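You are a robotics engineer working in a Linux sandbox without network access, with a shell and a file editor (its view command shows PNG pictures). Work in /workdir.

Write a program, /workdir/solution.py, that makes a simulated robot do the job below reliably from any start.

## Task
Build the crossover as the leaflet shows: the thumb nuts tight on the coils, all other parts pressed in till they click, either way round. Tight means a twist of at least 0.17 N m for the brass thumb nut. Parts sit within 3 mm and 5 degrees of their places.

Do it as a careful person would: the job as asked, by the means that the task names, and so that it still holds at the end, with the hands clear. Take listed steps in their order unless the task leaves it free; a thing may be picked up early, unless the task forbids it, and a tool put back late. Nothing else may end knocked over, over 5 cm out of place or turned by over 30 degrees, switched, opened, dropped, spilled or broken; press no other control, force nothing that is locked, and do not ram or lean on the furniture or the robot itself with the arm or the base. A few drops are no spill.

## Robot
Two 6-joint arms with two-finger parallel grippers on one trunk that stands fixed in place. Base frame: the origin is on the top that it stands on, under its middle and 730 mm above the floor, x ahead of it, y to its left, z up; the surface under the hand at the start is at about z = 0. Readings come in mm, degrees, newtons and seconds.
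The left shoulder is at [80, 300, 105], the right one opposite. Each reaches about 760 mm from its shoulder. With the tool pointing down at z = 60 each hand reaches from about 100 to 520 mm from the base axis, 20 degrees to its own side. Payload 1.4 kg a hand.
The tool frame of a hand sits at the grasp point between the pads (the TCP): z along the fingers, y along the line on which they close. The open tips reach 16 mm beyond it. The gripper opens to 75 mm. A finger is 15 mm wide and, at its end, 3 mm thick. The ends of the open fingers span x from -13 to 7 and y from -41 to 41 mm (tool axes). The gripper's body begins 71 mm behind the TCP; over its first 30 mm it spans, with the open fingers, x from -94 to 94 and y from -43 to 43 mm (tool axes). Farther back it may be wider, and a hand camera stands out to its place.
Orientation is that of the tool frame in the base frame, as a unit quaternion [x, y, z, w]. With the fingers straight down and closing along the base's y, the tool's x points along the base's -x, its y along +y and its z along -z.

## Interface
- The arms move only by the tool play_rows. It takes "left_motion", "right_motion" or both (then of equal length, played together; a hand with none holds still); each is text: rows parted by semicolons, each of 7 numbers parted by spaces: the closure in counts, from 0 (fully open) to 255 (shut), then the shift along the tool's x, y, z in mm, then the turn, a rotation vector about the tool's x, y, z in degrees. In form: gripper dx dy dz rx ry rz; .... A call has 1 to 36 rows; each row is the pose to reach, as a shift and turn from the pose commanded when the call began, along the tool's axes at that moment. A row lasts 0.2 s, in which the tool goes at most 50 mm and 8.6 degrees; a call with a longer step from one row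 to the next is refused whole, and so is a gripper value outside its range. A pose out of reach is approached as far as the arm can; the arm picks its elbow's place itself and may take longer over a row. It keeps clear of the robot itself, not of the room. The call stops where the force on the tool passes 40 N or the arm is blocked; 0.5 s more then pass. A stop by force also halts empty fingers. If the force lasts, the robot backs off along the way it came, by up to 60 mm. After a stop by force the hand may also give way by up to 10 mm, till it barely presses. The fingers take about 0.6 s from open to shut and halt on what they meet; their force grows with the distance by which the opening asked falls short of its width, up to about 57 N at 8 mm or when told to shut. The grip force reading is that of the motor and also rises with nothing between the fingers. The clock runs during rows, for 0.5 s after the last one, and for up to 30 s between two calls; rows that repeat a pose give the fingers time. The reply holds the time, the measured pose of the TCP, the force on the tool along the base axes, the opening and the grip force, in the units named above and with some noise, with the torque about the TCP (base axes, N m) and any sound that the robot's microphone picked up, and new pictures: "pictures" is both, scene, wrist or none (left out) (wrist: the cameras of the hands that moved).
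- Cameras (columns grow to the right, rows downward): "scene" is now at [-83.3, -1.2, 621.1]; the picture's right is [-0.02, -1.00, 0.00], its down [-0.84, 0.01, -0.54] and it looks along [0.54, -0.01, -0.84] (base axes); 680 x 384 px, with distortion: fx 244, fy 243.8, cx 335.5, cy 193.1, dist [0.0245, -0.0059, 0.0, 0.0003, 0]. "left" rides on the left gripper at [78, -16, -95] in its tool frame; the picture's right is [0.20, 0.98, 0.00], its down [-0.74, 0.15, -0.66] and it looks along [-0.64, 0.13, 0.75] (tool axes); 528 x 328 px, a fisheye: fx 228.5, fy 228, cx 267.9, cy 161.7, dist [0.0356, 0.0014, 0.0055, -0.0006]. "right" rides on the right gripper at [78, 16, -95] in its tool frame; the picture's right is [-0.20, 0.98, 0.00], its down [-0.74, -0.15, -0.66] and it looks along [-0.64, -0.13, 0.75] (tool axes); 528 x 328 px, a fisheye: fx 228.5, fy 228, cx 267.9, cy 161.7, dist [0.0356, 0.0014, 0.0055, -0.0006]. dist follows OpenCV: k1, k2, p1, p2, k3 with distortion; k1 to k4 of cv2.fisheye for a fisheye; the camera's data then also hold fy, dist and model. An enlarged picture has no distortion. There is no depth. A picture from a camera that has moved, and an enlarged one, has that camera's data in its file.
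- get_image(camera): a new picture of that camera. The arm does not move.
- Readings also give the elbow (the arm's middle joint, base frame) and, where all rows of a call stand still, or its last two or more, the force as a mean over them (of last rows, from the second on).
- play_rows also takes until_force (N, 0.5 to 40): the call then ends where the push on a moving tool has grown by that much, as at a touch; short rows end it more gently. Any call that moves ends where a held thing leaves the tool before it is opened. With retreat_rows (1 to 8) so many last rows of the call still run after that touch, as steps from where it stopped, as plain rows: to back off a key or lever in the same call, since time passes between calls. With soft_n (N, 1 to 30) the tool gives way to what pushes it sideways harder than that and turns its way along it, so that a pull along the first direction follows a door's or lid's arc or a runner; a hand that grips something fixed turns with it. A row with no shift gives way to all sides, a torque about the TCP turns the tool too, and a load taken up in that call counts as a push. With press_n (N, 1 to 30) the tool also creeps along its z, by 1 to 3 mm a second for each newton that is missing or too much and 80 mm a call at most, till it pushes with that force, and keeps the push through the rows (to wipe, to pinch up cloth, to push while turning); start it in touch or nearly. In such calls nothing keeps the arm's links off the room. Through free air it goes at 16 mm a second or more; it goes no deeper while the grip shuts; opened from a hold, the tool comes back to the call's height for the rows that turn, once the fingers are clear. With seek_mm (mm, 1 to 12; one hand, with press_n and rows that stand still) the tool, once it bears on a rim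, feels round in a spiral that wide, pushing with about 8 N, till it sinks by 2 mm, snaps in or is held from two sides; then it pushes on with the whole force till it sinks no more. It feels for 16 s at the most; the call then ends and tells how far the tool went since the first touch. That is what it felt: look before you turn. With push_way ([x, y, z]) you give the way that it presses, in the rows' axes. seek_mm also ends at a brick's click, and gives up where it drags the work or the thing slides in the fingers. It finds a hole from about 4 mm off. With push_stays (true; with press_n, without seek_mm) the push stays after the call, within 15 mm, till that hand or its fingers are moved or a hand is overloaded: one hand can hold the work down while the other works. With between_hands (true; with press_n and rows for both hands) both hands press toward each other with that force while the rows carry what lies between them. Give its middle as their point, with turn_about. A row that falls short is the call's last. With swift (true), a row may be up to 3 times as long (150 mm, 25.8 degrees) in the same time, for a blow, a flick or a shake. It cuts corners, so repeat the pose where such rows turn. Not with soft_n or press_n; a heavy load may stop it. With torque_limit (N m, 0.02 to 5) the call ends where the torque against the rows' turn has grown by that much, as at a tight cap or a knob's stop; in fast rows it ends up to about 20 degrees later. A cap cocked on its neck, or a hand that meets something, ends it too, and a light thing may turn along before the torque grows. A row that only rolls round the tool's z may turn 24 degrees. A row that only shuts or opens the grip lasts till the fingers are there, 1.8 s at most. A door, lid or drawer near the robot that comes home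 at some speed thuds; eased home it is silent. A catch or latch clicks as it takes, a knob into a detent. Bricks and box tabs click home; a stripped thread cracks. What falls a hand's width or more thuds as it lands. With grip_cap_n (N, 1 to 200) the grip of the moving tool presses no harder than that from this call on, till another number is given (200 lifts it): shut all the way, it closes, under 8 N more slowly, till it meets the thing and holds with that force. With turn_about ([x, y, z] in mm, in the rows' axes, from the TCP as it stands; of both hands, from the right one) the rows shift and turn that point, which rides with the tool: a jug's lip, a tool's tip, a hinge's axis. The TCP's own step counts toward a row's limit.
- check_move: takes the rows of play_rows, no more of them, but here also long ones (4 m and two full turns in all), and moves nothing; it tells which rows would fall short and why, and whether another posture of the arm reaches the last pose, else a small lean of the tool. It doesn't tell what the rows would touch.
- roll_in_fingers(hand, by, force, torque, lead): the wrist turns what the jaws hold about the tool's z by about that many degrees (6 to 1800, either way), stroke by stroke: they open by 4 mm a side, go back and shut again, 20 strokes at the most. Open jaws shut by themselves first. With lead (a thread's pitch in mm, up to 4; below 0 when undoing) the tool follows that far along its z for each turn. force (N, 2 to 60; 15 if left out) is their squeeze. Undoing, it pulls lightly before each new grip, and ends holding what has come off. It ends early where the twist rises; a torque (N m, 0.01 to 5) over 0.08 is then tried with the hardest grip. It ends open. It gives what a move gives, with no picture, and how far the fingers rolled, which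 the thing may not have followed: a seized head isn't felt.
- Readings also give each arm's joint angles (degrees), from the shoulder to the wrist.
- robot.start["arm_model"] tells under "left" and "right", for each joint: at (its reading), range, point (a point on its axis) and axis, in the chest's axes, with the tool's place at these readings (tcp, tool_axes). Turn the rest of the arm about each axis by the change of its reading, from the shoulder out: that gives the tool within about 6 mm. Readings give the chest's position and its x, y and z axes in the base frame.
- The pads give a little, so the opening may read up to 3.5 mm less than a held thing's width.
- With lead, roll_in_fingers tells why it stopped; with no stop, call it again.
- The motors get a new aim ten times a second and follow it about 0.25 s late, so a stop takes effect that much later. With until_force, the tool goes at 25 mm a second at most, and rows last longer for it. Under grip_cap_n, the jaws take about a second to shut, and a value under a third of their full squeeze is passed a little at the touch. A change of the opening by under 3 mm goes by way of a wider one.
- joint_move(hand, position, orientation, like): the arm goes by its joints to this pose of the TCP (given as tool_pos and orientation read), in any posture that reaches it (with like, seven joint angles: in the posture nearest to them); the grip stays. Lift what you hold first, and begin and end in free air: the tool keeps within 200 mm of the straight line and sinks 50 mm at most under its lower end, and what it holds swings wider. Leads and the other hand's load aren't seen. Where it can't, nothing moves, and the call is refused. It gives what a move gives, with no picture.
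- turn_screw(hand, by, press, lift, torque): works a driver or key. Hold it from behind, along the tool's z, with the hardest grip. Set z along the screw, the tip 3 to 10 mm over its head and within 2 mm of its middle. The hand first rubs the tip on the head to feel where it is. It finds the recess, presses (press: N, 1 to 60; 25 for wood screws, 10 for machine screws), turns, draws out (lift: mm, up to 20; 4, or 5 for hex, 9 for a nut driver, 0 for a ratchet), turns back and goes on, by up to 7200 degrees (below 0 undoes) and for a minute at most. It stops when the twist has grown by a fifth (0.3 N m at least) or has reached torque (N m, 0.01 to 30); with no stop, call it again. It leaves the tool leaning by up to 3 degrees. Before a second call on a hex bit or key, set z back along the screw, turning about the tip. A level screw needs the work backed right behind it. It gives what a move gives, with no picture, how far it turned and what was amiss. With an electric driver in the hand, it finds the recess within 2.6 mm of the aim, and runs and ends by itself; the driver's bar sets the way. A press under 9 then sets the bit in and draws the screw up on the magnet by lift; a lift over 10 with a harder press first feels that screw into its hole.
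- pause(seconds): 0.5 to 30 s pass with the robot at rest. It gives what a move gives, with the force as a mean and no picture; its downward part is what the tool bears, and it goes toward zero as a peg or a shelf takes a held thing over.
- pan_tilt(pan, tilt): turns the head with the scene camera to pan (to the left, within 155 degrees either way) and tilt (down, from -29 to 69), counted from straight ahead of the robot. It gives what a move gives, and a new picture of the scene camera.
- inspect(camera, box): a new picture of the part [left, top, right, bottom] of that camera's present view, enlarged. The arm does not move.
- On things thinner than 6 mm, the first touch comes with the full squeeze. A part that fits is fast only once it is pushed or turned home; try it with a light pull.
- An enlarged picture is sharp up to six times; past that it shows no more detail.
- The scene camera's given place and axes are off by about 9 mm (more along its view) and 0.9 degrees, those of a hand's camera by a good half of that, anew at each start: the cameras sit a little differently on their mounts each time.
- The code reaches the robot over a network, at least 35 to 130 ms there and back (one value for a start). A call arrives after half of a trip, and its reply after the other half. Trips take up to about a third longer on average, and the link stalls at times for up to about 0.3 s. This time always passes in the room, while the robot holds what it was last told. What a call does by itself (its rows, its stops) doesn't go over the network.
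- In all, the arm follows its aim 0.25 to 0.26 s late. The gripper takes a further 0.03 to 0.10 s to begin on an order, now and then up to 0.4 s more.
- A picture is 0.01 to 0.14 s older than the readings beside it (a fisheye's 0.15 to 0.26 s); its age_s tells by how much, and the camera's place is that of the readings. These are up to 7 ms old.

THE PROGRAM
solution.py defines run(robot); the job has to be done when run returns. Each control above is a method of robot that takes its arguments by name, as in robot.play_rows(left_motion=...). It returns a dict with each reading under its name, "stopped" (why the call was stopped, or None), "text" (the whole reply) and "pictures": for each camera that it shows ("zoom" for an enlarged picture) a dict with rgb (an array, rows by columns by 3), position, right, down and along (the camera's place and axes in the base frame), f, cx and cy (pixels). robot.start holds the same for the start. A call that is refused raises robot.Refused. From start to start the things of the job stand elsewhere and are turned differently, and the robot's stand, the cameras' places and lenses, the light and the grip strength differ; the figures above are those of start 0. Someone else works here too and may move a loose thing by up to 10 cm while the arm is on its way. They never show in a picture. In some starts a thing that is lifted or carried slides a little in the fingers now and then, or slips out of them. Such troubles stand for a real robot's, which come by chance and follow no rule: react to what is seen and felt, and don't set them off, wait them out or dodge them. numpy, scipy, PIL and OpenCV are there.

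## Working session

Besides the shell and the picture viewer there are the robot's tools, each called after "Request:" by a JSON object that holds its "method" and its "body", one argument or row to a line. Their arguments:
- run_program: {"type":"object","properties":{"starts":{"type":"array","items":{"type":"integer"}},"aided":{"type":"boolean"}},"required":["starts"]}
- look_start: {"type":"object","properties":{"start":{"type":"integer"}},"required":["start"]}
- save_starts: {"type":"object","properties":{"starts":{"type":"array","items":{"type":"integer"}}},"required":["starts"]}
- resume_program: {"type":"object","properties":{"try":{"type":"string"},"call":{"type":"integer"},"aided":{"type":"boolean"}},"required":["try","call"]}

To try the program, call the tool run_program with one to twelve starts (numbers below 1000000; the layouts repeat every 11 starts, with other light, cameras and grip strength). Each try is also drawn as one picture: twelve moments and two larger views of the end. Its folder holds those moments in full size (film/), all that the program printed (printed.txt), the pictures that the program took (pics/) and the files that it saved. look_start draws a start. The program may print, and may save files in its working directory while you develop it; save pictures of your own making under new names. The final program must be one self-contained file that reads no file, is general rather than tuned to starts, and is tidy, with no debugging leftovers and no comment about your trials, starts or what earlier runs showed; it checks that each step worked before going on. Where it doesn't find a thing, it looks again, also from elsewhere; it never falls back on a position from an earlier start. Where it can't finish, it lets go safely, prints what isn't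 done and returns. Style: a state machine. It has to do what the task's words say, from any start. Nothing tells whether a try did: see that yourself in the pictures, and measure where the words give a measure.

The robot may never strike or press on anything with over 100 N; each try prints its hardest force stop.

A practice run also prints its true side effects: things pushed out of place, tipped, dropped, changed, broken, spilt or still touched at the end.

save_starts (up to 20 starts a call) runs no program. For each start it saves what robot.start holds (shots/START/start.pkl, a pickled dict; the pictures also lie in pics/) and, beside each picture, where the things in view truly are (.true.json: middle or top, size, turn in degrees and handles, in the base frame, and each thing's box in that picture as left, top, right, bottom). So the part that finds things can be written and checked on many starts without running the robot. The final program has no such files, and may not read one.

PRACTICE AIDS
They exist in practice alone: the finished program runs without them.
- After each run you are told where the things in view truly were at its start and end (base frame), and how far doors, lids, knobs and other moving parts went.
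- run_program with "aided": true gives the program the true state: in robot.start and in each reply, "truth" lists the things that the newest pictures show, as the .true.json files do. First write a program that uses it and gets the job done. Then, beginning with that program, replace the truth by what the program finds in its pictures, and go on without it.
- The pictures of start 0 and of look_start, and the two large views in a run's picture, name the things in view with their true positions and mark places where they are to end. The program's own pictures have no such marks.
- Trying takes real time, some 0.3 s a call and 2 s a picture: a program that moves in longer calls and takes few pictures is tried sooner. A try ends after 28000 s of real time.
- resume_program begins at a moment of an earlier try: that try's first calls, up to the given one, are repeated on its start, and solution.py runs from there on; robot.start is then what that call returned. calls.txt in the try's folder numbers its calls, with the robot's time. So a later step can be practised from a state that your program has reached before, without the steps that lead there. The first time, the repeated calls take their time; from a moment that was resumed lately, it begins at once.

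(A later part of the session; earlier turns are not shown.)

```bash
cd /workdir && ls && wc -l src/*.py && cat src/a_geometry.py src/h_planner.py
```

```text
__pycache__
boardmodel.py
build.py
cfg.py
cfg_flip.py
cfg_map.py
cfg_res.py
cfg_sv.py
cfg_tilt.py
crops.py
det.sh
devtail.py
e1.py
e10.py
e11.py
e12.py
e2.py
e3.py
e4.py
e40.py
e5.py
e6.py
e7.py
e8.py
e9.py
edit.py
exp.py
fingermodel.py
kidx.py
lg.sh
lib.py
lib2.py
mont.py
ov.py
pal.py
pics
rebuild.py
runs
shape.py
shots
solution.py
solution_040_final.py
solution_044_final.py
src
src_025
src_030
src_032
src_033
src_035
src_036
src_037
src_038
src_039
src_040
src_043
start0
summ.py
t.py
t2.py
ta.py
tclose.py
tcol.py
tcol2.py
tcol3.py
tcol4.py
tcon.py
tcon2.py
tcon3.py
tcrease.py
tdbg.py
tdbg2.py
tdet.py
tdet2.py
tdet3.py
tdl.py
tf.py
tf2.py
tf3.py
tface.py
tflip.py
tflip2.py
thead.py
theel.py
theel2.py
tleaf.py
tlook.py
tm.py
tmap.py
tmiss.py
tmount.py
tov.py
tov2.py
tpics.py
tplan.py
tplan2.py
treg.py
tself.py
tself2.py
tshape.py
tshape2.py
tshape3.py
tshape4.py
tshape5.py
tshow.py
tslid.py
tslid2.py
tsv.py
tsv2.py
tsz.py
ttr.py
ttr2.py
ttr3.py
tturn.py
tver.py
v
   208 src/a_geometry.py
   128 src/b_solids.py
   265 src/c_things.py
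   249 src/d_vision.py
   229 src/e_finding.py
    89 src/f_room.py
   280 src/g_arm.py
   156 src/h_planner.py
    72 src/i_head.py
   774 src/j_job.py
  2450 total
"""Build the loudspeaker crossover as its leaflet shows.

The scene camera finds the board and the loose parts, and each arm is calibrated against the
board with its own camera. A state machine (Job) then takes the parts in the leaflet's order:
it looks at each from close by, grasps it, sets it down for a new grasp where need be, brings
it to its place by the hand's camera, and presses it in till it clicks or turns it till it is
tight. After a trouble it frees the hands and looks at the table afresh.
"""

import functools
import itertools
from collections import Counter
from dataclasses import dataclass

import cv2
import numpy as np
from numpy.linalg import inv as inverse
from scipy import ndimage
from scipy.optimize import least_squares
from scipy.spatial import ConvexHull
from scipy.spatial.transform import Rotation

# ----------------------------------------------------------------------------
# Geometry. Poses are 4 x 4 matrices; lengths are in mm, angles in degrees.
# ----------------------------------------------------------------------------

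X, Y, Z = np.eye(3)
DOWN = np.diag([-1.0, 1.0, -1.0])
HANDS = ("left", "right")


def pose(rotation=None, position=(0, 0, 0)):
    matrix = np.eye(4)
    matrix[:3, 3] = position
    if rotation is not None:
        matrix[:3, :3] = rotation
    return matrix


def shift(x=0.0, y=0.0, z=0.0):
    return pose(None, (x, y, z))


def turn(vector):
    """Rotation matrix of a rotation vector."""
    return cv2.Rodrigues(np.radians(np.asarray(vector, float)))[0]


def spin(x=0.0, y=0.0, z=0.0):
    return pose(turn((x, y, z)))


def turn_vector(rotation):
    return Rotation.from_matrix(rotation[..., :3, :3]).as_rotvec(degrees=True)


def step_of(matrix):
    """The shift and the turn of one pose or of a stack of them."""
    return np.concatenate([matrix[..., :3, 3], turn_vector(matrix)], -1)


def motion(step):
    """The pose of a shift step[:3] and a turn step[3:]."""
    return pose(turn(step[3:]), step[:3])


def apply(matrix, points):
    return np.asarray(points, float) @ matrix[:3, :3].T + matrix[:3, 3]


def norm(vector):
    return np.linalg.norm(vector, axis=-1)


def unit(vector):
    vector = np.asarray(vector, float)
    return vector / np.maximum(norm(vector), 1e-9)[..., None]


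def angle_between(a, b):
    return float(np.degrees(np.arccos(np.clip(unit(a) @ unit(b), -1, 1))))


def wrap(angle, period=360.0):
    return (angle + period / 2) % period - period / 2


def align(a, b):
    """The smallest rotation that takes direction a to direction b."""
    axis = np.cross(a, b)
    if norm(axis) < 1e-6:
        axis = np.cross(a, X if abs(a[0]) < 0.9 else Y)
    return turn(unit(axis) * angle_between(a, b))


def nudge(matrix, step, pivot):
    """The pose after a world shift step[:3] and a turn step[3:] about the pivot."""
    rotation = turn(step[3:])
    return pose(rotation, pivot + step[:3] - rotation @ pivot) @ matrix


def difference(a, b, pivot):
    """The step that nudges pose b into pose a."""
    delta = a @ inverse(b)
    return np.r_[apply(delta, pivot) - pivot, turn_vector(delta)]


def along_ray(matrix, eye, ray, level):
    """A pose moved on to a ray from an eye, at a given height."""
    return pose(matrix[:3, :3], eye + ray * (level - eye[2]) / ray[2])


def blend(a, b, share):
    return nudge(a, share * difference(b, a, a[:3, 3]), a[:3, 3])


class Kinematics:
    """Closed-form kinematics of one arm, taken from the robot's own arm model.

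    The joints are swing, shoulder, elbow, wrist pitch, wrist yaw and roll.
    """

    JOINTS = [0, 1, 3, 4, 5, 6]

    def __init__(self, model, chest):
        self.at = np.array(model["at"])[self.JOINTS]
        self.low, self.high = np.array(model["range"])[self.JOINTS].T
        self.points = apply(chest, np.array(model["point"])[self.JOINTS])
        self.axes = unit(np.array(model["axis"])[self.JOINTS] @ chest[:3, :3].T)
        tool_axes = Rotation.from_matrix(np.array(model["tool_axes"]).T).as_matrix()
        self.home = chest @ pose(tool_axes, model["tcp"])
        base, shoulder, elbow, pitch, yaw, roll = self.points
        wrist = roll + self.axes[5] * ((yaw - roll) @ self.axes[5])
        out = np.cross(self.axes[1], Z)
        self.base = np.r_[base[:2], shoulder[2]]
        self.shoulder_out = (shoulder - base) @ out
        links = np.array([elbow - shoulder, pitch - elbow, wrist - pitch])
        self.lengths = norm(links)
        self.wrist_in_tool = apply(inverse(self.home), wrist)
        self.signs = np.array([self.axes[0, 2], 1, 1, 1, -self.axes[4] @ out,
                               self.axes[5] @ self.home[:3, 2]]).round()
        self.zero = self.at - self.signs * self._angles(self.home[None])[0]
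        self.mast = self.zero[0] + self.signs[0] * np.degrees(np.arctan2(-base[1], -base[0]))
        self.twists = np.zeros((6, 4, 4))
        self.twists[:, :3, :3] = np.cross(np.eye(3), self.axes[:, None])
        self.twists[:, :3, 3] = np.cross(self.points, self.axes)

    def _angles(self, tools):
        rotation = tools[:, :3, :3]
        wrist = rotation @ self.wrist_in_tool + tools[:, :3, 3] - self.base
        swing = np.arctan2(wrist[:, 1], wrist[:, 0])
        out = np.stack([np.cos(swing), np.sin(swing), 0 * swing], 1)
        side = np.cross(Z, out)
        along = rotation[:, :, 2]
        yaw = -np.arcsin(np.clip((along * side).sum(1), -1, 1))
        dip = np.arctan2(-along[:, 2], (along * out).sum(1))
        back = -np.sin(dip)[:, None] * out - np.cos(dip)[:, None] * Z
        roll = np.arctan2(-(rotation[:, :, 1] * back).sum(1), (rotation[:, :, 0] * back).sum(1))
        upper, fore, hand = self.lengths
        reach = norm(wrist[:, :2]) - self.shoulder_out - hand * np.cos(dip)
        rise = wrist[:, 2] + hand * np.sin(dip)
        cosine = (reach ** 2 + rise ** 2 - upper ** 2 - fore ** 2) / (2 * upper * fore)
        bend = np.arccos(np.where(np.abs(cosine) <= 1, cosine, np.nan))
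        lift = np.arctan2(rise, reach) + np.arctan2(fore * np.sin(bend), upper + fore * np.cos(bend))
        return np.degrees(np.stack([swing, -lift, bend, dip + lift - bend, yaw, roll], 1))

    def solve(self, tools):
        """Joint angles for one tool pose or a stack of them; NaN where out of reach."""
        tools = np.asarray(tools)
        joints = self.zero + self.signs * self._angles(tools.reshape(-1, 4, 4))
        return joints.reshape(*tools.shape[:-2], 6)

    def margin(self, joints):
        """Degrees left to the nearest joint limit, to a swing into the mast or to a stretched elbow."""
        room = np.minimum(joints - self.low, self.high - joints)
        room[..., 0] = np.minimum(room[..., 0], np.abs(joints[..., 0] - self.mast) - 15)
        room[..., 2] = np.minimum(room[..., 2], joints[..., 2] - 30)
        return np.nan_to_num(room.min(-1), nan=-90.0)

    def _links(self, joints):
        """How each link has moved from its place in the model."""
        angles = np.radians(joints - self.at)[..., None, None]
        links = np.eye(4) + np.sin(angles) * self.twists + (1 - np.cos(angles)) * (self.twists @ self.twists)
        for joint in range(1, 6):
            links[..., joint, :, :] = links[..., joint - 1, :, :] @ links[..., joint, :, :]
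        return links

    def tool(self, joints):
        return self._links(joints)[..., -1, :, :] @ self.home

    def gap(self, joints, balls):
        """How far balls on the tool (x, y, z, radius) are from the foot of the pedestal and from the upper arm."""
        links = self._links(joints)
        tools, gaps = links[:, -1] @ self.home, []
        for frames, (start, end), radius in ((tools, self.base + [(5, -78, -64), (5, 78, -64)], 43),
                                             (inverse(links[:, 1]) @ tools, self.points[1:3], 52)):
            offsets = balls[:, :3] @ frames[:, :3, :3].swapaxes(1, 2) + frames[:, None, :3, 3] - start
            shares = np.clip(offsets @ (end - start) / norm(end - start) ** 2, 0, 1)
            gaps.append(norm(offsets - shares[..., None] * (end - start)) - radius - balls[:, 3])
        return np.min(gaps, (0, 2))

    def levers(self, joints, point):
        """How fast a point of the tool moves with each joint, in mm to the radian."""
        links = self._links(joints)
        place = links[..., -1:, :3, :] @ (self.home @ np.r_[point, 1])
        axes = (links[..., :3, :3] @ self.axes[..., None])[..., 0]
        pivots = (links[..., :3, :3] @ self.points[..., None])[..., 0] + links[..., :3, 3]
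        return np.cross(axes, place - pivots)


# ----------------------------------------------------------------------------
# Planning grasps. A part that no single grasp takes from where it lies to its
# place is put down on the mat on the way, turned as needed, for a new grasp.
# ----------------------------------------------------------------------------

@dataclass
class Move:
    """One carry: who grasps the part how, and the pose that it is taken to."""
    arm: Arm
    tool: np.ndarray
    width: float
    opening: float
    target: np.ndarray
    final: bool
    cost: float


class Planner:
    PITCH_STEP = 7.5
    PITCHES = np.arange(-180, 180, PITCH_STEP)
    DEPTHS = np.array([4.5, 3, 1.5, 0, -2])  # of the fingertips beyond the part's middle
    DEPTH_COSTS = np.array([0, 0.1, 0.25, 0.5, 1.5])
    TIPPING_COSTS = {0: 0.0, 1: 0.8, -1: 0.8, 2: 2.5, -2: 2.5}  # for letting go so many pitch steps off level
    REGRASP_COST = 5.0
    WIDE, NARROW = 15.0, 6.0  # what the fingers open beyond a part's width to take it and to leave it
    SQUEEZES = [(WIDE, 2.0, 0.0), (9.0, 1.0, 3.0), (6.0, -1.5, 12.0)]  # spare opening, least clearance, cost
    LIFT = 50.0
    SPOTS = [(x, y) for x, ys in ((-126, (-55, 20, -130, 100, -210)), (-40, (230, -230)), (60, (230, -230)),
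                                  (126, (-55, 40, -150)), (-100, (300, -300))) for y in ys]

    def __init__(self, arms, room):
        self.arms, self.room = arms, room

    @classmethod
    @functools.cache
    def grasps(cls, kind):
        """The widths across which a part can be held, and tool poses in its frame by width, pitch and depth."""
        middle = shift(z=kind.handle)
        frames = [(kind.size[1], middle), (kind.size[0], middle @ spin(z=90)), (kind.size[2], spin(x=90))]
        widths, frames = zip(*frames[::1 + kind.round])
        return widths, np.array([[[frame @ spin(y=180 + pitch) @ shift(z=depth - TIP) for depth in cls.DEPTHS]
                                  for pitch in cls.PITCHES] for frame in frames])

    def rate(self, arm, tools, opening, lift, exact=False, least=2.0, spare=6.0):
        """The cost of having the hand at each of these poses and lifting it from there; infinite where it can't.

        Exact work asks for an upright hand and a view that is neither flat nor plumb. least is the
        clearance that the hand needs, spare the angle that its joints must keep from their limits.
        """
        costs = np.full(tools.shape[:-2], np.inf)
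        sight = -tools[..., 2, :3] @ arm.calibration.mount[:3, 2]
        chosen = (tools[..., 2, 2] < -0.6) & (sight > 0.12)
        if exact:
            chosen &= (tools[..., 2, 2] < -0.83) & (sight > 0.42) & (sight < 0.96)
        if not chosen.any():
            return costs
        tools = tools[chosen]
        lifted = shift(z=lift) @ tools
        margin = np.minimum(arm.margin(tools), arm.margin(lifted))
        wrists = (tools @ (-40, 0, -140, 1))[:, :2]
        for other in self.arms:
            if other is not arm:
                margin[norm(wrists - other.calibration.tool(other.PARK)[:2, 3]) < 205] = -1
        tight, roomy, gap = np.full((3, len(tools)), -np.inf)
        reachable = margin > spare
        tight[reachable], roomy[reachable] = self.room.clearance(tools[reachable], arm.points(opening))
        gap[tight >= least] = 20
        folded = (tight >= least) & (norm((tools - arm.pedestal.pose)[:, :2, 3]) < 260)
        gap[folded] = np.minimum(arm.gap(tools[folded], opening), arm.gap(lifted[folded], opening))
        tilt, slant, lean = np.degrees([np.arccos(np.minimum(-tools[:, 2, 2], 1)),
                                        np.arccos(np.minimum(sight[chosen], 1)),
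                                        np.arcsin(np.clip(tools[:, 2, 1], -1, 1))])
        cost = ((tilt / (19 if exact else 32)) ** 2 + (np.maximum(slant - 48, 0) / 16) ** 2 + (lean / 20) ** 2
                + (np.maximum(14 - margin, 0) / 10) ** 2 + (np.maximum(15 - gap, 0) / 5) ** 2
                + np.clip(4 - tight, 0, 2) / 3 + np.clip(3 - roomy, 0, 9) / 6)
        costs[chosen] = np.where(gap > -3, cost, np.inf)
        return costs

    def options(self, kind, matrix, spare, lift, exact=False, least=2.0, stay=0.0):
        """For a part at a pose, the best tool pose and its cost by arm, closing axis, pitch and depth.

        stay weighs how far the arm would have to go from where it is.
        """
        widths, grasps = self.grasps(kind)
        tools = matrix @ kind.symmetries[:, None, None, None] @ grasps
        costs = np.array([np.stack([self.rate(arm, tools[:, axis], width + spare, lift, exact, least)
                                    for axis, width in enumerate(widths)], 1) for arm in self.arms])
        if stay:
            for arm, cost in zip(self.arms, costs):
                finite = np.isfinite(cost)
                way = np.abs(arm.calibration.joints(tools[finite], rounds=0) - arm.joints).max(-1)
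                cost[finite] += stay * np.minimum(np.nan_to_num(way, nan=180) / 30, 1 + 0.5 * arm.parked)
        best = costs.argmin(1)
        return tools[(best, *np.indices(best.shape)[1:])], costs.min(1)

    def spots(self, kind, others):
        """Spots on the mat with room for a part."""
        return [spot for spot in self.SPOTS
                if all(norm(other.position[:2] - spot) > kind.bound + other.kind.bound + 12 for other in others)]

    def plan(self, part, places, others, stay, failures=()):
        """The next move that takes a part towards one of these places, and that place."""
        kind = part.kind
        tools, takings = map(np.array, zip(*(self.options(kind, part.pose, spare, self.LIFT, least=least, stay=stay)
                                             for spare, least, _ in self.SQUEEZES)))
        takings += np.reshape(self.SQUEEZES, (-1, 1, 1, 1, 1, 3))[..., 2]
        for failed in failures:
            takings += 3 * (np.abs(tools - failed)[..., :3, :3].max((-1, -2)) < 0.3)
        holding = self.DEPTH_COSTS + 1.2 * np.arange(takings.shape[2])[:, None, None]
        taking = takings.min(0) + holding
        goals = np.array([self.options(kind, place.pose, self.NARROW, place.hover, True)[1] for place in places])
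        finishing = goals.min(0)
        onward, rests = finishing, []
        if (taking + finishing).min() > self.REGRASP_COST:
            rests = [shift(*spot, MAT_TOP + kind.below(rest)) @ rest
                     for spot in self.spots(kind, others)[:9] for rest in kind.rests(30, kind.reversible)]
            level = np.array([self.options(kind, rest, self.WIDE, self.LIFT)[1] for rest in rests])
            slender = np.reshape([kind.below(rest) > 1.2 * kind.size[1] for rest in rests], (-1, 1, 1, 1, 1))
            leaving = np.array([np.roll(level, -steps, axis=3) + cost * (1 + 3 * slender)
                                for steps, cost in self.TIPPING_COSTS.items()])
            for _ in range(3):
                ahead = (level + holding + onward).reshape(len(rests), -1).min(1)
                detours = leaving + self.REGRASP_COST + ahead[:, None, None, None, None]
                onward = np.minimum(finishing, detours.min((0, 1)))
        total = taking + onward
        grasp = np.unravel_index(total.argmin(), total.shape)
        if not np.isfinite(total[grasp]):
            return None, None
        arm, axis, pitch, depth = grasp
        place = places[goals[(slice(None), *grasp)].argmin()]
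        squeeze, width = takings[(slice(None), *grasp)].argmin(), self.grasps(kind)[0][axis]
        move = Move(self.arms[arm], tools[(squeeze, *grasp)], width, width + self.SQUEEZES[squeeze][0],
                    place.pose, True, total[grasp])
        if onward[grasp] < finishing[grasp]:
            tipping, rest = np.unravel_index(detours[(..., *grasp)].argmin(), detours.shape[:2])
            pitch = (pitch + list(self.TIPPING_COSTS)[tipping]) % len(self.PITCHES)
            tool = self.options(kind, rests[rest], self.WIDE, self.LIFT)[0][arm, axis, pitch, depth]
            target = tool @ inverse(move.tool) @ part.pose
            move.target, move.final = shift(z=MAT_TOP + kind.below(target) - target[2, 3]) @ target, False
        return move, place

    def stroke(self, place, opening):
        """The arm and the tool poses for the longest clockwise stroke round a nut's axis."""
        turns = np.array([spin(z=-angle) for angle in np.arange(0, 720, self.PITCH_STEP)])
        best, found = -np.inf, (None, None)
        for arm, pitch in itertools.product(self.arms, np.flatnonzero(np.abs(self.PITCHES) < 25)):
            tools = place.pose @ turns @ self.grasps(place.kind)[1][0, pitch, 0]
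            costs = self.rate(arm, tools, opening, place.hover, True)
            runs, count = ndimage.label(np.isfinite(costs))
            for run in (np.flatnonzero(runs == number + 1) for number in range(count)):
                merit = len(run) - 3 * costs[run].mean() - 2 * arm.parked
                if 8 < len(run) <= len(turns) / 2 and merit > best:
                    best, found = merit, (arm, tools[run])
        return found
```

```bash
cd /workdir && cat src/f_room.py src/g_arm.py; cat tmap.py rebuild.py
```

```text
# ----------------------------------------------------------------------------
# The hand's shape, and the room that there is for it.
# ----------------------------------------------------------------------------

TIP, FULL_OPENING = 16.0, 75.0
FINGER_SECTIONS = np.array([  # z, back x, front x, thickness
    (TIP, -1.4, 2.2, 0.3), (15, -4.7, 7, 2.8), (0, -19.9, 7, 5), (-11, -28.6, 7, 6.4), (-60, -67.5, 7, 23)])
PALM = [box("finger", (77, 200), -80, -57, (-31.5, 0))]


def finger_solids(opening):
    """Both fingers in the tool's frame, from the tips backwards."""
    def corners(section, side):
        z, back, front, thickness = section
        inner = opening / 2 + 0.036 * (TIP - z)
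        return [(x, side * y, z) for x, depth in ((back, min(thickness, 2)), (front, thickness))
                for y in (inner, inner + depth)]

    return [Hull("finger", corners(a, side) + corners(b, side))
            for a, b in zip(FINGER_SECTIONS, FINGER_SECTIONS[1:]) for side in (-1, 1)]


def lattice(low, high, spacing):
    """Points that fill a box, its corners included."""
    ticks = [np.linspace(a, b, int(np.ceil((b - a) / spacing)) + 1) for a, b in zip(low, high)]
    return np.stack(np.meshgrid(*ticks), -1).reshape(-1, len(low))


@functools.cache
def hand_points(opening, camera):
    """Points on the hand and along its camera's line of sight, in the tool's frame."""
    camera, fingers = np.array(camera), []
    for z in (TIP, 14.5, 10, 5, -1, -7, -13, -21, -31, -44, -58):
        back, front, thickness = (np.interp(-z, -FINGER_SECTIONS[:, 0], FINGER_SECTIONS[:, i]) for i in (1, 2, 3))
        outer = opening / 2 + 0.036 * (TIP - z) + thickness
        fingers.append(lattice((back, opening / 2, z), (front, outer, z), 6.5 - 0.16 * z))
    fingers = np.vstack(fingers)
    return np.vstack([fingers, fingers * (1, -1, 1),
                      lattice((-95, -43, -54), (-80, 43, -54), 15), lattice((-94, -43, -71), (5, 43, -71), 15),
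                      lattice((-94, -43, -101), (5, 43, -101), 45), lattice((-80, -35, -220), (-10, 35, -140), 80),
                      lattice(camera + (-12, -16, -26), camera + (22, 16, 8), 17),
                      np.linspace(camera, camera / 5, 10)])


FURNITURE = [box("wood", (600, 300), TABLE_TOP, 113, (-198, 534)),  # a workbench and a case beside the table
             box("black", (400, 300), TABLE_TOP, 112, (332, -596))]
MAST = [Drum("black", 55, 0, 620)]
PEDESTAL = [Drum("black", 54, 0, 160), box("black", (78, 204), 0, 20)]  # of an arm


class Room:
    """A height map of all that the hands must keep clear of."""

    CELL = 2.0
    LOW, HIGH = np.array([-480, -660]), np.array([420, 620])

    def __init__(self, fixed):
        self.fixed = np.full(((self.HIGH - self.LOW) / self.CELL).astype(int), TABLE_TOP, np.float32)
        for body in fixed:
            self._paint(self.fixed, body)
        self.furnish([])

    def _paint(self, heights, body):
        for solid in body.solids:
            cells = (apply(body.pose, solid.points)[:, :2] - self.LOW) // self.CELL
            cells = np.clip(cells, 0, np.array(heights.shape) - 1)
            cells = lattice(cells.min(0), cells.max(0), 1).round().astype(int)
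            points = np.c_[self.LOW + self.CELL * (cells + 0.5), np.zeros(len(cells))]
            eye = points.mean(0) + 5e4 * Z
            rays = unit(points - eye)
            depth = cast([Body([solid], body.pose)], eye, rays)[0]
            heights[tuple(cells.T)] = np.maximum(heights[tuple(cells.T)], eye[2] + depth * rays[:, 2])

    def furnish(self, parts):
        """Put these parts on the map in place of the earlier ones."""
        heights = self.fixed.copy()
        for part in parts:
            self._paint(heights, part)
        self.maps = [cv2.dilate(heights, cv2.getStructuringElement(cv2.MORPH_ELLIPSE, (size, size))) for size in (3, 9)]

    def clearance(self, poses, points):
        """Least height of a body's points over the map at each pose, with a narrow and a wide berth sideways."""
        to_cells = np.diag([1 / self.CELL, 1 / self.CELL, 1, 1]) @ shift(*-self.LOW)
        points = np.c_[points, np.ones(len(points))].T.astype(np.float32)
        x, y, z = (to_cells @ poses)[:, :3].swapaxes(0, 1).astype(np.float32) @ points
        cells = x.astype(np.int32) * self.fixed.shape[1] + y.astype(np.int32)
        return np.array([(z - heights.take(cells, mode="clip")).min(-1) for heights in self.maps])


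# ----------------------------------------------------------------------------
# The arms. Their readings are off by degrees, so each is calibrated against the
# board, and from then on is told where to go in the board's frame.
# ----------------------------------------------------------------------------

class Trouble(Exception):
    """A step did not work."""


class Calibration:
    """Where the tool truly is for given joint readings.

    The rows of its values are the joints' offsets, their flex under gravity,
    their play under gravity and under friction, and errors of the base and the tool.
    """

    USUAL = np.array([[0] * 6, [0, 0.6, 0.2, 0.4, 0.3, 0], [0, 0, 0, 0.1, 0.2, 0], [0] * 6,
                      [0, 0, 0, 0, -0.5, 0], [-0.85, 0, 0.2, 0, -1.15, 0]])
    SPREADS = np.array([[2.5] * 6, [1.5] * 6, [0.3] * 6, [0.15] * 6,
                        [15, 15, 8, 0.3, 0.3, 1.5], [1, 1, 1, 0.4, 0.4, 0.4]])
    MASS_CENTRE = (-30, 0, -90)

    def __init__(self, kinematics, mount):
        self.kinematics, self.mount = kinematics, mount
        self.base, self.residual = np.eye(4), np.eye(4)
        self.values, self.usual_bend = self.USUAL, np.zeros(6)
        self.samples = []

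    def _bend(self, joints, play, values):
        load = -self.kinematics.levers(joints, self.MASS_CENTRE)[..., 2] / 300
        return values[0] + values[1] * load + values[2] * np.tanh(30 * load) + values[3] * play

    def _model(self, joints, play, values):
        bent = self.kinematics.tool(joints + self._bend(joints, play, values))
        return self.base @ motion(values[4]) @ bent @ motion(values[5])

    def tool(self, joints, play=0.0):
        return self.residual @ self._model(joints, play, self.values)

    def joints(self, tools, play=0.0, rounds=3):
        """The readings at which the tool truly has these poses."""
        base = self.residual @ self.base @ motion(self.values[4])
        bent = self.kinematics.solve(inverse(base) @ tools @ inverse(motion(self.values[5])))
        joints = bent - self.usual_bend
        for _ in range(rounds):
            joints = bent - self._bend(joints, play, self.values)
        return joints

    def add(self, joints, play, camera):
        """Fit the values anew with one more pose of the camera."""
        self.samples.append((joints, play, camera))
        joints, play, cameras = (np.array(column) for column in zip(*self.samples))
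        seen = self.mount @ inverse(cameras)

        def misfit(flat):
            values = flat.reshape(6, 6)
            errors = step_of(seen @ self._model(joints, play, values)) / np.repeat((0.6, 0.2), 3)
            return np.r_[errors.ravel(), ((values - self.USUAL) / self.SPREADS).ravel()]

        fit = least_squares(misfit, self.values.ravel(), x_scale=self.SPREADS.ravel(), loss="soft_l1",
                            f_scale=2.5, max_nfev=10)
        self.values = fit.x.reshape(6, 6)
        self.usual_bend = self._bend(joints, play, self.values).mean(0)
        log('  calib', np.abs(fit.fun[:-36].reshape(-1, 6)).max(0) * np.repeat((0.6, 0.2), 3))  #DEV


class Arm:
    """One arm with its gripper and its camera."""

    PARK = np.array([0, -50, 110, 50, 90, 0.0])
    STIFFNESS = np.array([80, 80, 80, 9, 10, 8.0])  # N m to the radian
    FRICTION = np.array([0.15, 0.15, 0.28, 0.23, 0.15, 0.15])  # degrees by which a joint trails its command
    PLAY = 0.13

    def __init__(self, robot, hand):
        start = robot.start
        self.robot, self.hand = robot, hand
        self.kinematics = Kinematics(start["arm_model"][hand],
                                     pose(np.array(start["chest axes"]).T, start["chest position"]))
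        self.lens, self.light = start["pictures"][hand], 0.0
        self.command = self._measured(start)
        self.drawn_mount = inverse(self.command) @ camera_pose(self.lens)
        self.calibration = Calibration(self.kinematics, self.drawn_mount)
        self.joints = self.aim = self.kinematics.solve(self.command)
        self.play, self.sag = np.zeros((2, 6))
        self.closure, self.parked, self.clicked = 0.0, False, False
        self._note(start)

    def _measured(self, reply):
        return pose(Rotation.from_quat(reply[f"{self.hand}_orientation"]).as_matrix(), reply[f"{self.hand}_tool_pos"])

    def _play_at(self, joints):
        return np.clip(self.play + (joints - self.joints) / self.PLAY, -1, 1)

    def _note(self, reply):
        joints = self.kinematics.solve(self._measured(reply))
        self.play, self.joints = self._play_at(joints), joints
        self.opening = reply[f"{self.hand}_gripper_width"]
        self.moment = np.array(reply[f"{self.hand}_moment"])
        self.stopped = reply.get("stopped")
        self.clicked |= "snap" in str(reply.get("heard"))

    @property
    def tool(self):
        return self.calibration.tool(self.joints, self.play)

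    @property
    def goal(self):
        """The pose that it was last sent to."""
        return self.calibration.tool(self.aim, self.play)

    @property
    def camera(self):
        return self.tool @ self.calibration.mount

    @property
    def pedestal(self):
        calibration = self.calibration
        return Body(PEDESTAL, calibration.base @ motion(calibration.values[4]) @ shift(*self.kinematics.base[:2]))

    def find_mount(self, views):
        """Place the camera on the hand by the fingers, which alone stay sharp in the mean of its pictures."""
        views = [view for view in views if view.f == views[0].f and (view.middle == views[0].middle).all()]
        grey = np.mean([view.rgb for view in views], axis=0).max(-1)
        tool = pose(DOWN, (0, 0, 100))
        view = View(dict(rgb=np.dstack([grey] * 3), f=views[0].f, cx=views[0].middle[0], cy=views[0].middle[1]),
                    tool @ self.drawn_mount)
        fingers = finger_solids(self.opening)
        others = [Body(PALM, tool), Body([box("mat", (1e4, 1e4), -1, 0)], np.eye(4))]
        guess = search_pose(view, [tool], fingers, others, 36, 2, 5)
        fit = fit_pose(view, Body(fingers, guess), others, information(6, 0.3), (2, 1.3, 0.8), 4, tool)
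        log('  fingers', round(fit.support, 2), step_of(inverse(view.pose) @ fit.pose))  #DEV
        if fit.support > 0.6:
            self.calibration.mount = inverse(fit.pose) @ view.pose
        return fit.support > 0.6

    def points(self, opening):
        return hand_points(round(min(opening, FULL_OPENING)), tuple(self.calibration.mount[:3, 3].round()))

    def margin(self, tools):
        return self.kinematics.margin(self.calibration.joints(tools, rounds=0))

    def gap(self, tools, opening):
        """How far the hand stays from its own arm at these poses."""
        balls = [(0, side * (opening / 2 + 12), z, 0) for side in (-1, 1) for z in (-14, 14)]
        balls += [(x, y, -61, 17) for x in (-61, -9) for y in (-43, 43)] + [(81, self.drawn_mount[1, 3], -117, 11)]
        return self.kinematics.gap(self.calibration.joints(tools, rounds=1), np.array(balls))

    def rows(self, path, reach=40.0, swing=8.0):
        """Joint angles along a path, so spaced that no row goes or turns too far."""
        rows = []
        for start, end in zip(path, path[1:]):
            shares = np.linspace(0, 1, 17)
            tools = self.kinematics.tool(start + shares[:, None] * (end - start))
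            steps = step_of(inverse(tools[:-1]) @ tools[1:])
            length = np.r_[0, np.cumsum(np.maximum(norm(steps[:, :3]) / reach, norm(steps[:, 3:]) / swing))]
            marks = np.linspace(0, length[-1], max(1, int(np.ceil(length[-1]))) + 1)[1:]
            rows += [start + share * (end - start) for share in np.interp(marks, length, shares)]
        return rows

    def send(self, rows, closures=None, **options):
        """Play rows of commanded joint angles."""
        tools = self.kinematics.tool(np.clip(rows, self.kinematics.low + 0.2, self.kinematics.high - 0.2))
        closures = np.broadcast_to(self.closure if closures is None else closures, len(rows))
        self.parked = False
        for batch in np.array_split(np.arange(len(rows)), -(-len(rows) // 36)):
            table = np.c_[closures[batch], step_of(inverse(self.command) @ tools[batch])]
            text = ";".join(" ".join(f"{number:.3f}" for number in row) for row in table)
            reply = self.robot.play_rows(**{f"{self.hand}_motion": text}, **options)
            self._note(reply)
            self.closure, self.command = closures[batch[-1]], tools[batch[-1]]
            track(self, reply)  #DEV
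            if self.stopped or any("out of reach" in key for key in reply):
                self.command, self.aim = self._measured(reply), self.joints
                self.stopped = self.stopped or "out of reach"
                return

    def follow(self, path, push=0.0, free=True):
        """Go through these joint readings, then push down with so many newtons.

        In free air, a share of what is left of the way is taken as sag and made up for from then on.
        """
        path = np.array(path)
        if np.isnan(path).any():
            raise Trouble("a pose is out of reach")
        path = np.clip(path, self.kinematics.low + 1, self.kinematics.high - 1)
        way = path[-1] - self.joints
        lead = self.sag + np.clip(0.8 * way, -self.FRICTION, self.FRICTION)
        load = np.degrees(-self.kinematics.levers(path[-1], (0, 0, TIP))[:, 2] / 1000 / self.STIFFNESS)
        forces = np.linspace(0, push, int(np.ceil(push / 3)) + 1)[1:, None]
        rows = self.rows([self.kinematics.solve(self.command), *(path + lead), *(path[-1] + lead + forces * load)])
        self.aim = path[-1]
        self.send(rows + rows[-1:])
        if self.stopped:
            raise Trouble(f"the {self.hand} arm was stopped: {self.stopped}")
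        if free and not push:
            gain = np.interp(np.abs(way).max(), (3, 15), (0.4, 0.7))
            self.sag = np.clip(self.sag + gain * np.clip(self.aim - self.joints, -2, 2), -3, 3)

    def glide(self, tool, speed=100.0, **options):
        """Go straight to a pose, at so many mm a second."""
        start = self.goal
        count = int(norm(tool[:3, 3] - start[:3, 3]) / (0.2 * speed)) + 1
        tools = np.array([blend(start, tool, (step + 1) / count) for step in range(count)])
        play = self._play_at(self.calibration.joints(tool, self.play))
        self.follow(self.calibration.joints(tools, play), **options)

    def settle(self, tool, within, speed=100.0):
        """Go to a pose in free air and correct till the readings agree, unless something is in the way."""
        for corrections in range(5):
            self.glide(tool, speed)
            gap = norm((self.tool - tool)[:3, 3])
            if gap < within or (corrections and gap > 8):
                break

    def twist(self, path, limit=None):
        """Turn along a path of joint readings: swiftly, or slowly till the twist reaches a limit."""
        rows = path + self.sag
        if limit:
            self.send([*rows, rows[-1]], torque_limit=limit)
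        else:
            self.send([*rows[1:-1:2], rows[-1], rows[-1]], swift=True)
        if not self.stopped:
            self.aim = path[-1]

    def unwind(self):
        """Take the command back to where the hand is, so that it does not spring when it lets go."""
        self.follow([self.joints], free=False)

    def travel(self, joints, room, points):
        """Go by the joints, drawing the arm up and in as far as it takes to stay clear."""
        best = None
        for share in (0, 0.08, 0.16, 0.3, 0.5):
            ends = np.array([self.joints, joints])
            drawn = ends + share * (self.PARK - ends) * (0, 1, 1, 0, 0, 0)
            path = np.array([ends[0], *drawn, ends[1]] if share else ends)
            room_left = room.clearance(self.calibration.tool(np.array([ends[0], *self.rows(path, 10, 4)])), points)[1]
            spare = room_left.min() - min(20, room_left[0] - 2, room_left[-1] - 2)
            if best is None or spare > best[0] + 2:
                best = spare, path
            if spare >= 0:
                break
        log('  travel', self.hand, 'share', share, 'spare', round(best[0], 1))  #DEV
        self.follow(best[1][1:])

    def park(self, room=None):
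        """Rest high up, out of the way of the other arm and of the scene camera."""
        if self.parked:
            return
        self.calibration.residual = np.eye(4)
        if room:
            self.travel(self.PARK, room, self.points(self.opening))
        else:
            self.follow([self.PARK])
        self.command = self.kinematics.tool(self.PARK + self.sag)
        self._note(self.robot.joint_move(
            hand=self.hand, position=self.command[:3, 3].tolist(),
            orientation=Rotation.from_matrix(self.command[:3, :3]).as_quat().tolist()))
        self.parked = True

    @staticmethod
    def closure_for(opening):
        return float(np.clip(255 * (1 - opening / FULL_OPENING), 0, 255))

    def grip(self, opening):
        """Open or shut the fingers where they are."""
        self.send([self.kinematics.solve(self.command)], self.closure_for(opening))

    def look(self, point, radius):
        """An enlarged picture of what lies within a radius of a point."""
        local = apply(inverse(self.camera), point)
        centre = np.array([self.lens["cx"], self.lens["cy"]])
        middle = centre + self.lens["f"] * np.radians(angle_between(local, Z)) * unit(local[:2])
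        size = np.array(self.lens["rgb"].shape[1::-1])
        half = np.clip(self.lens["f"] * np.arctan(radius / norm(local)), 44, size.min() / 2)
        middle = np.clip(middle, half, size - half)
        reply = self.robot.inspect(camera=self.hand, box=[int(edge) for edge in (*(middle - half), *(middle + half))])
        return View(reply["pictures"]["zoom"], self.camera, self.light)
from rebuild import *
job,d=rebuild(sys.argv[1],5); job.room.furnish([]); P=job.planner
xs=np.arange(280,-300,-20); ys=np.arange(380,-421,-20)
for name in sys.argv[2:]:
    kind=KN[name]; print(name); t0=time.time()
    for x in xs:
        row=''
        for y in ys:
            g=ground_level(np.array([x,y,0.])); worst=0
            if min(b.distance(np.array([x,y,g+10.])) for b in job.trunk+job.fixed[2:])<kind.size[0]/2: row+='# '; continue
            for h in ((0,) if kind.round else (0,45,90,135)):
                M=shift(x,y,g+kind.size[2]/2)@spin(z=h); c=np.inf
                for spare,least,extra in P.SQUEEZES:
                    c=min(c,P.options(kind,M,spare,50,least=least)[1].min()+extra)
                    if c<20: break
                worst+=not np.isfinite(c)
            row+=('. ' if not worst else 'X ' if kind.round else f'{worst} ')
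        print(f'{x:5d}',row)
    print(time.time()-t0)
from kidx import *
import lib2
lib2.log=lambda *a:None; lib2.keep=lambda *a:None
class FR:
    def __init__(s,K): s.start=pickle.load(open(f'/workdir/shots/{K%11}/start.pkl','rb')); s.Refused=KeyError
def rebuild(run,n,leaf=(205,0)):
    K=int(run.split('start')[1]); job=Job(FR(K)); C=pickle.load(open(f'/workdir/runs/{run}/calib.pkl','rb'))
    for a,(h,s,v,b,m) in zip(job.arms,C):
        c=a.calibration; c.samples,c.values,c.base,c.mount=s,v,b,m; J,P,_=map(np.array,zip(*s)); c.usual_bend=c._bend(J,P,v).mean(0); a.joints=a.PARK.copy(); a.parked=True
    L=[l for l in open(f'/workdir/runs/{run}/log.txt') if 'leaflet' in l][0]; st=np.array(L[L.index('[')+1:L.index(']')].split(),float)
    job.fixed.append(Body(LEAFLET,motion(st))); job.head.base=C[0][3]; job.map_room()
    d=load_k(run,n); job.loose=[Part(KN[k],p) for k,p in d['parts']]; job.room.furnish(job.loose); job.held=d['held']
    return job,d
```

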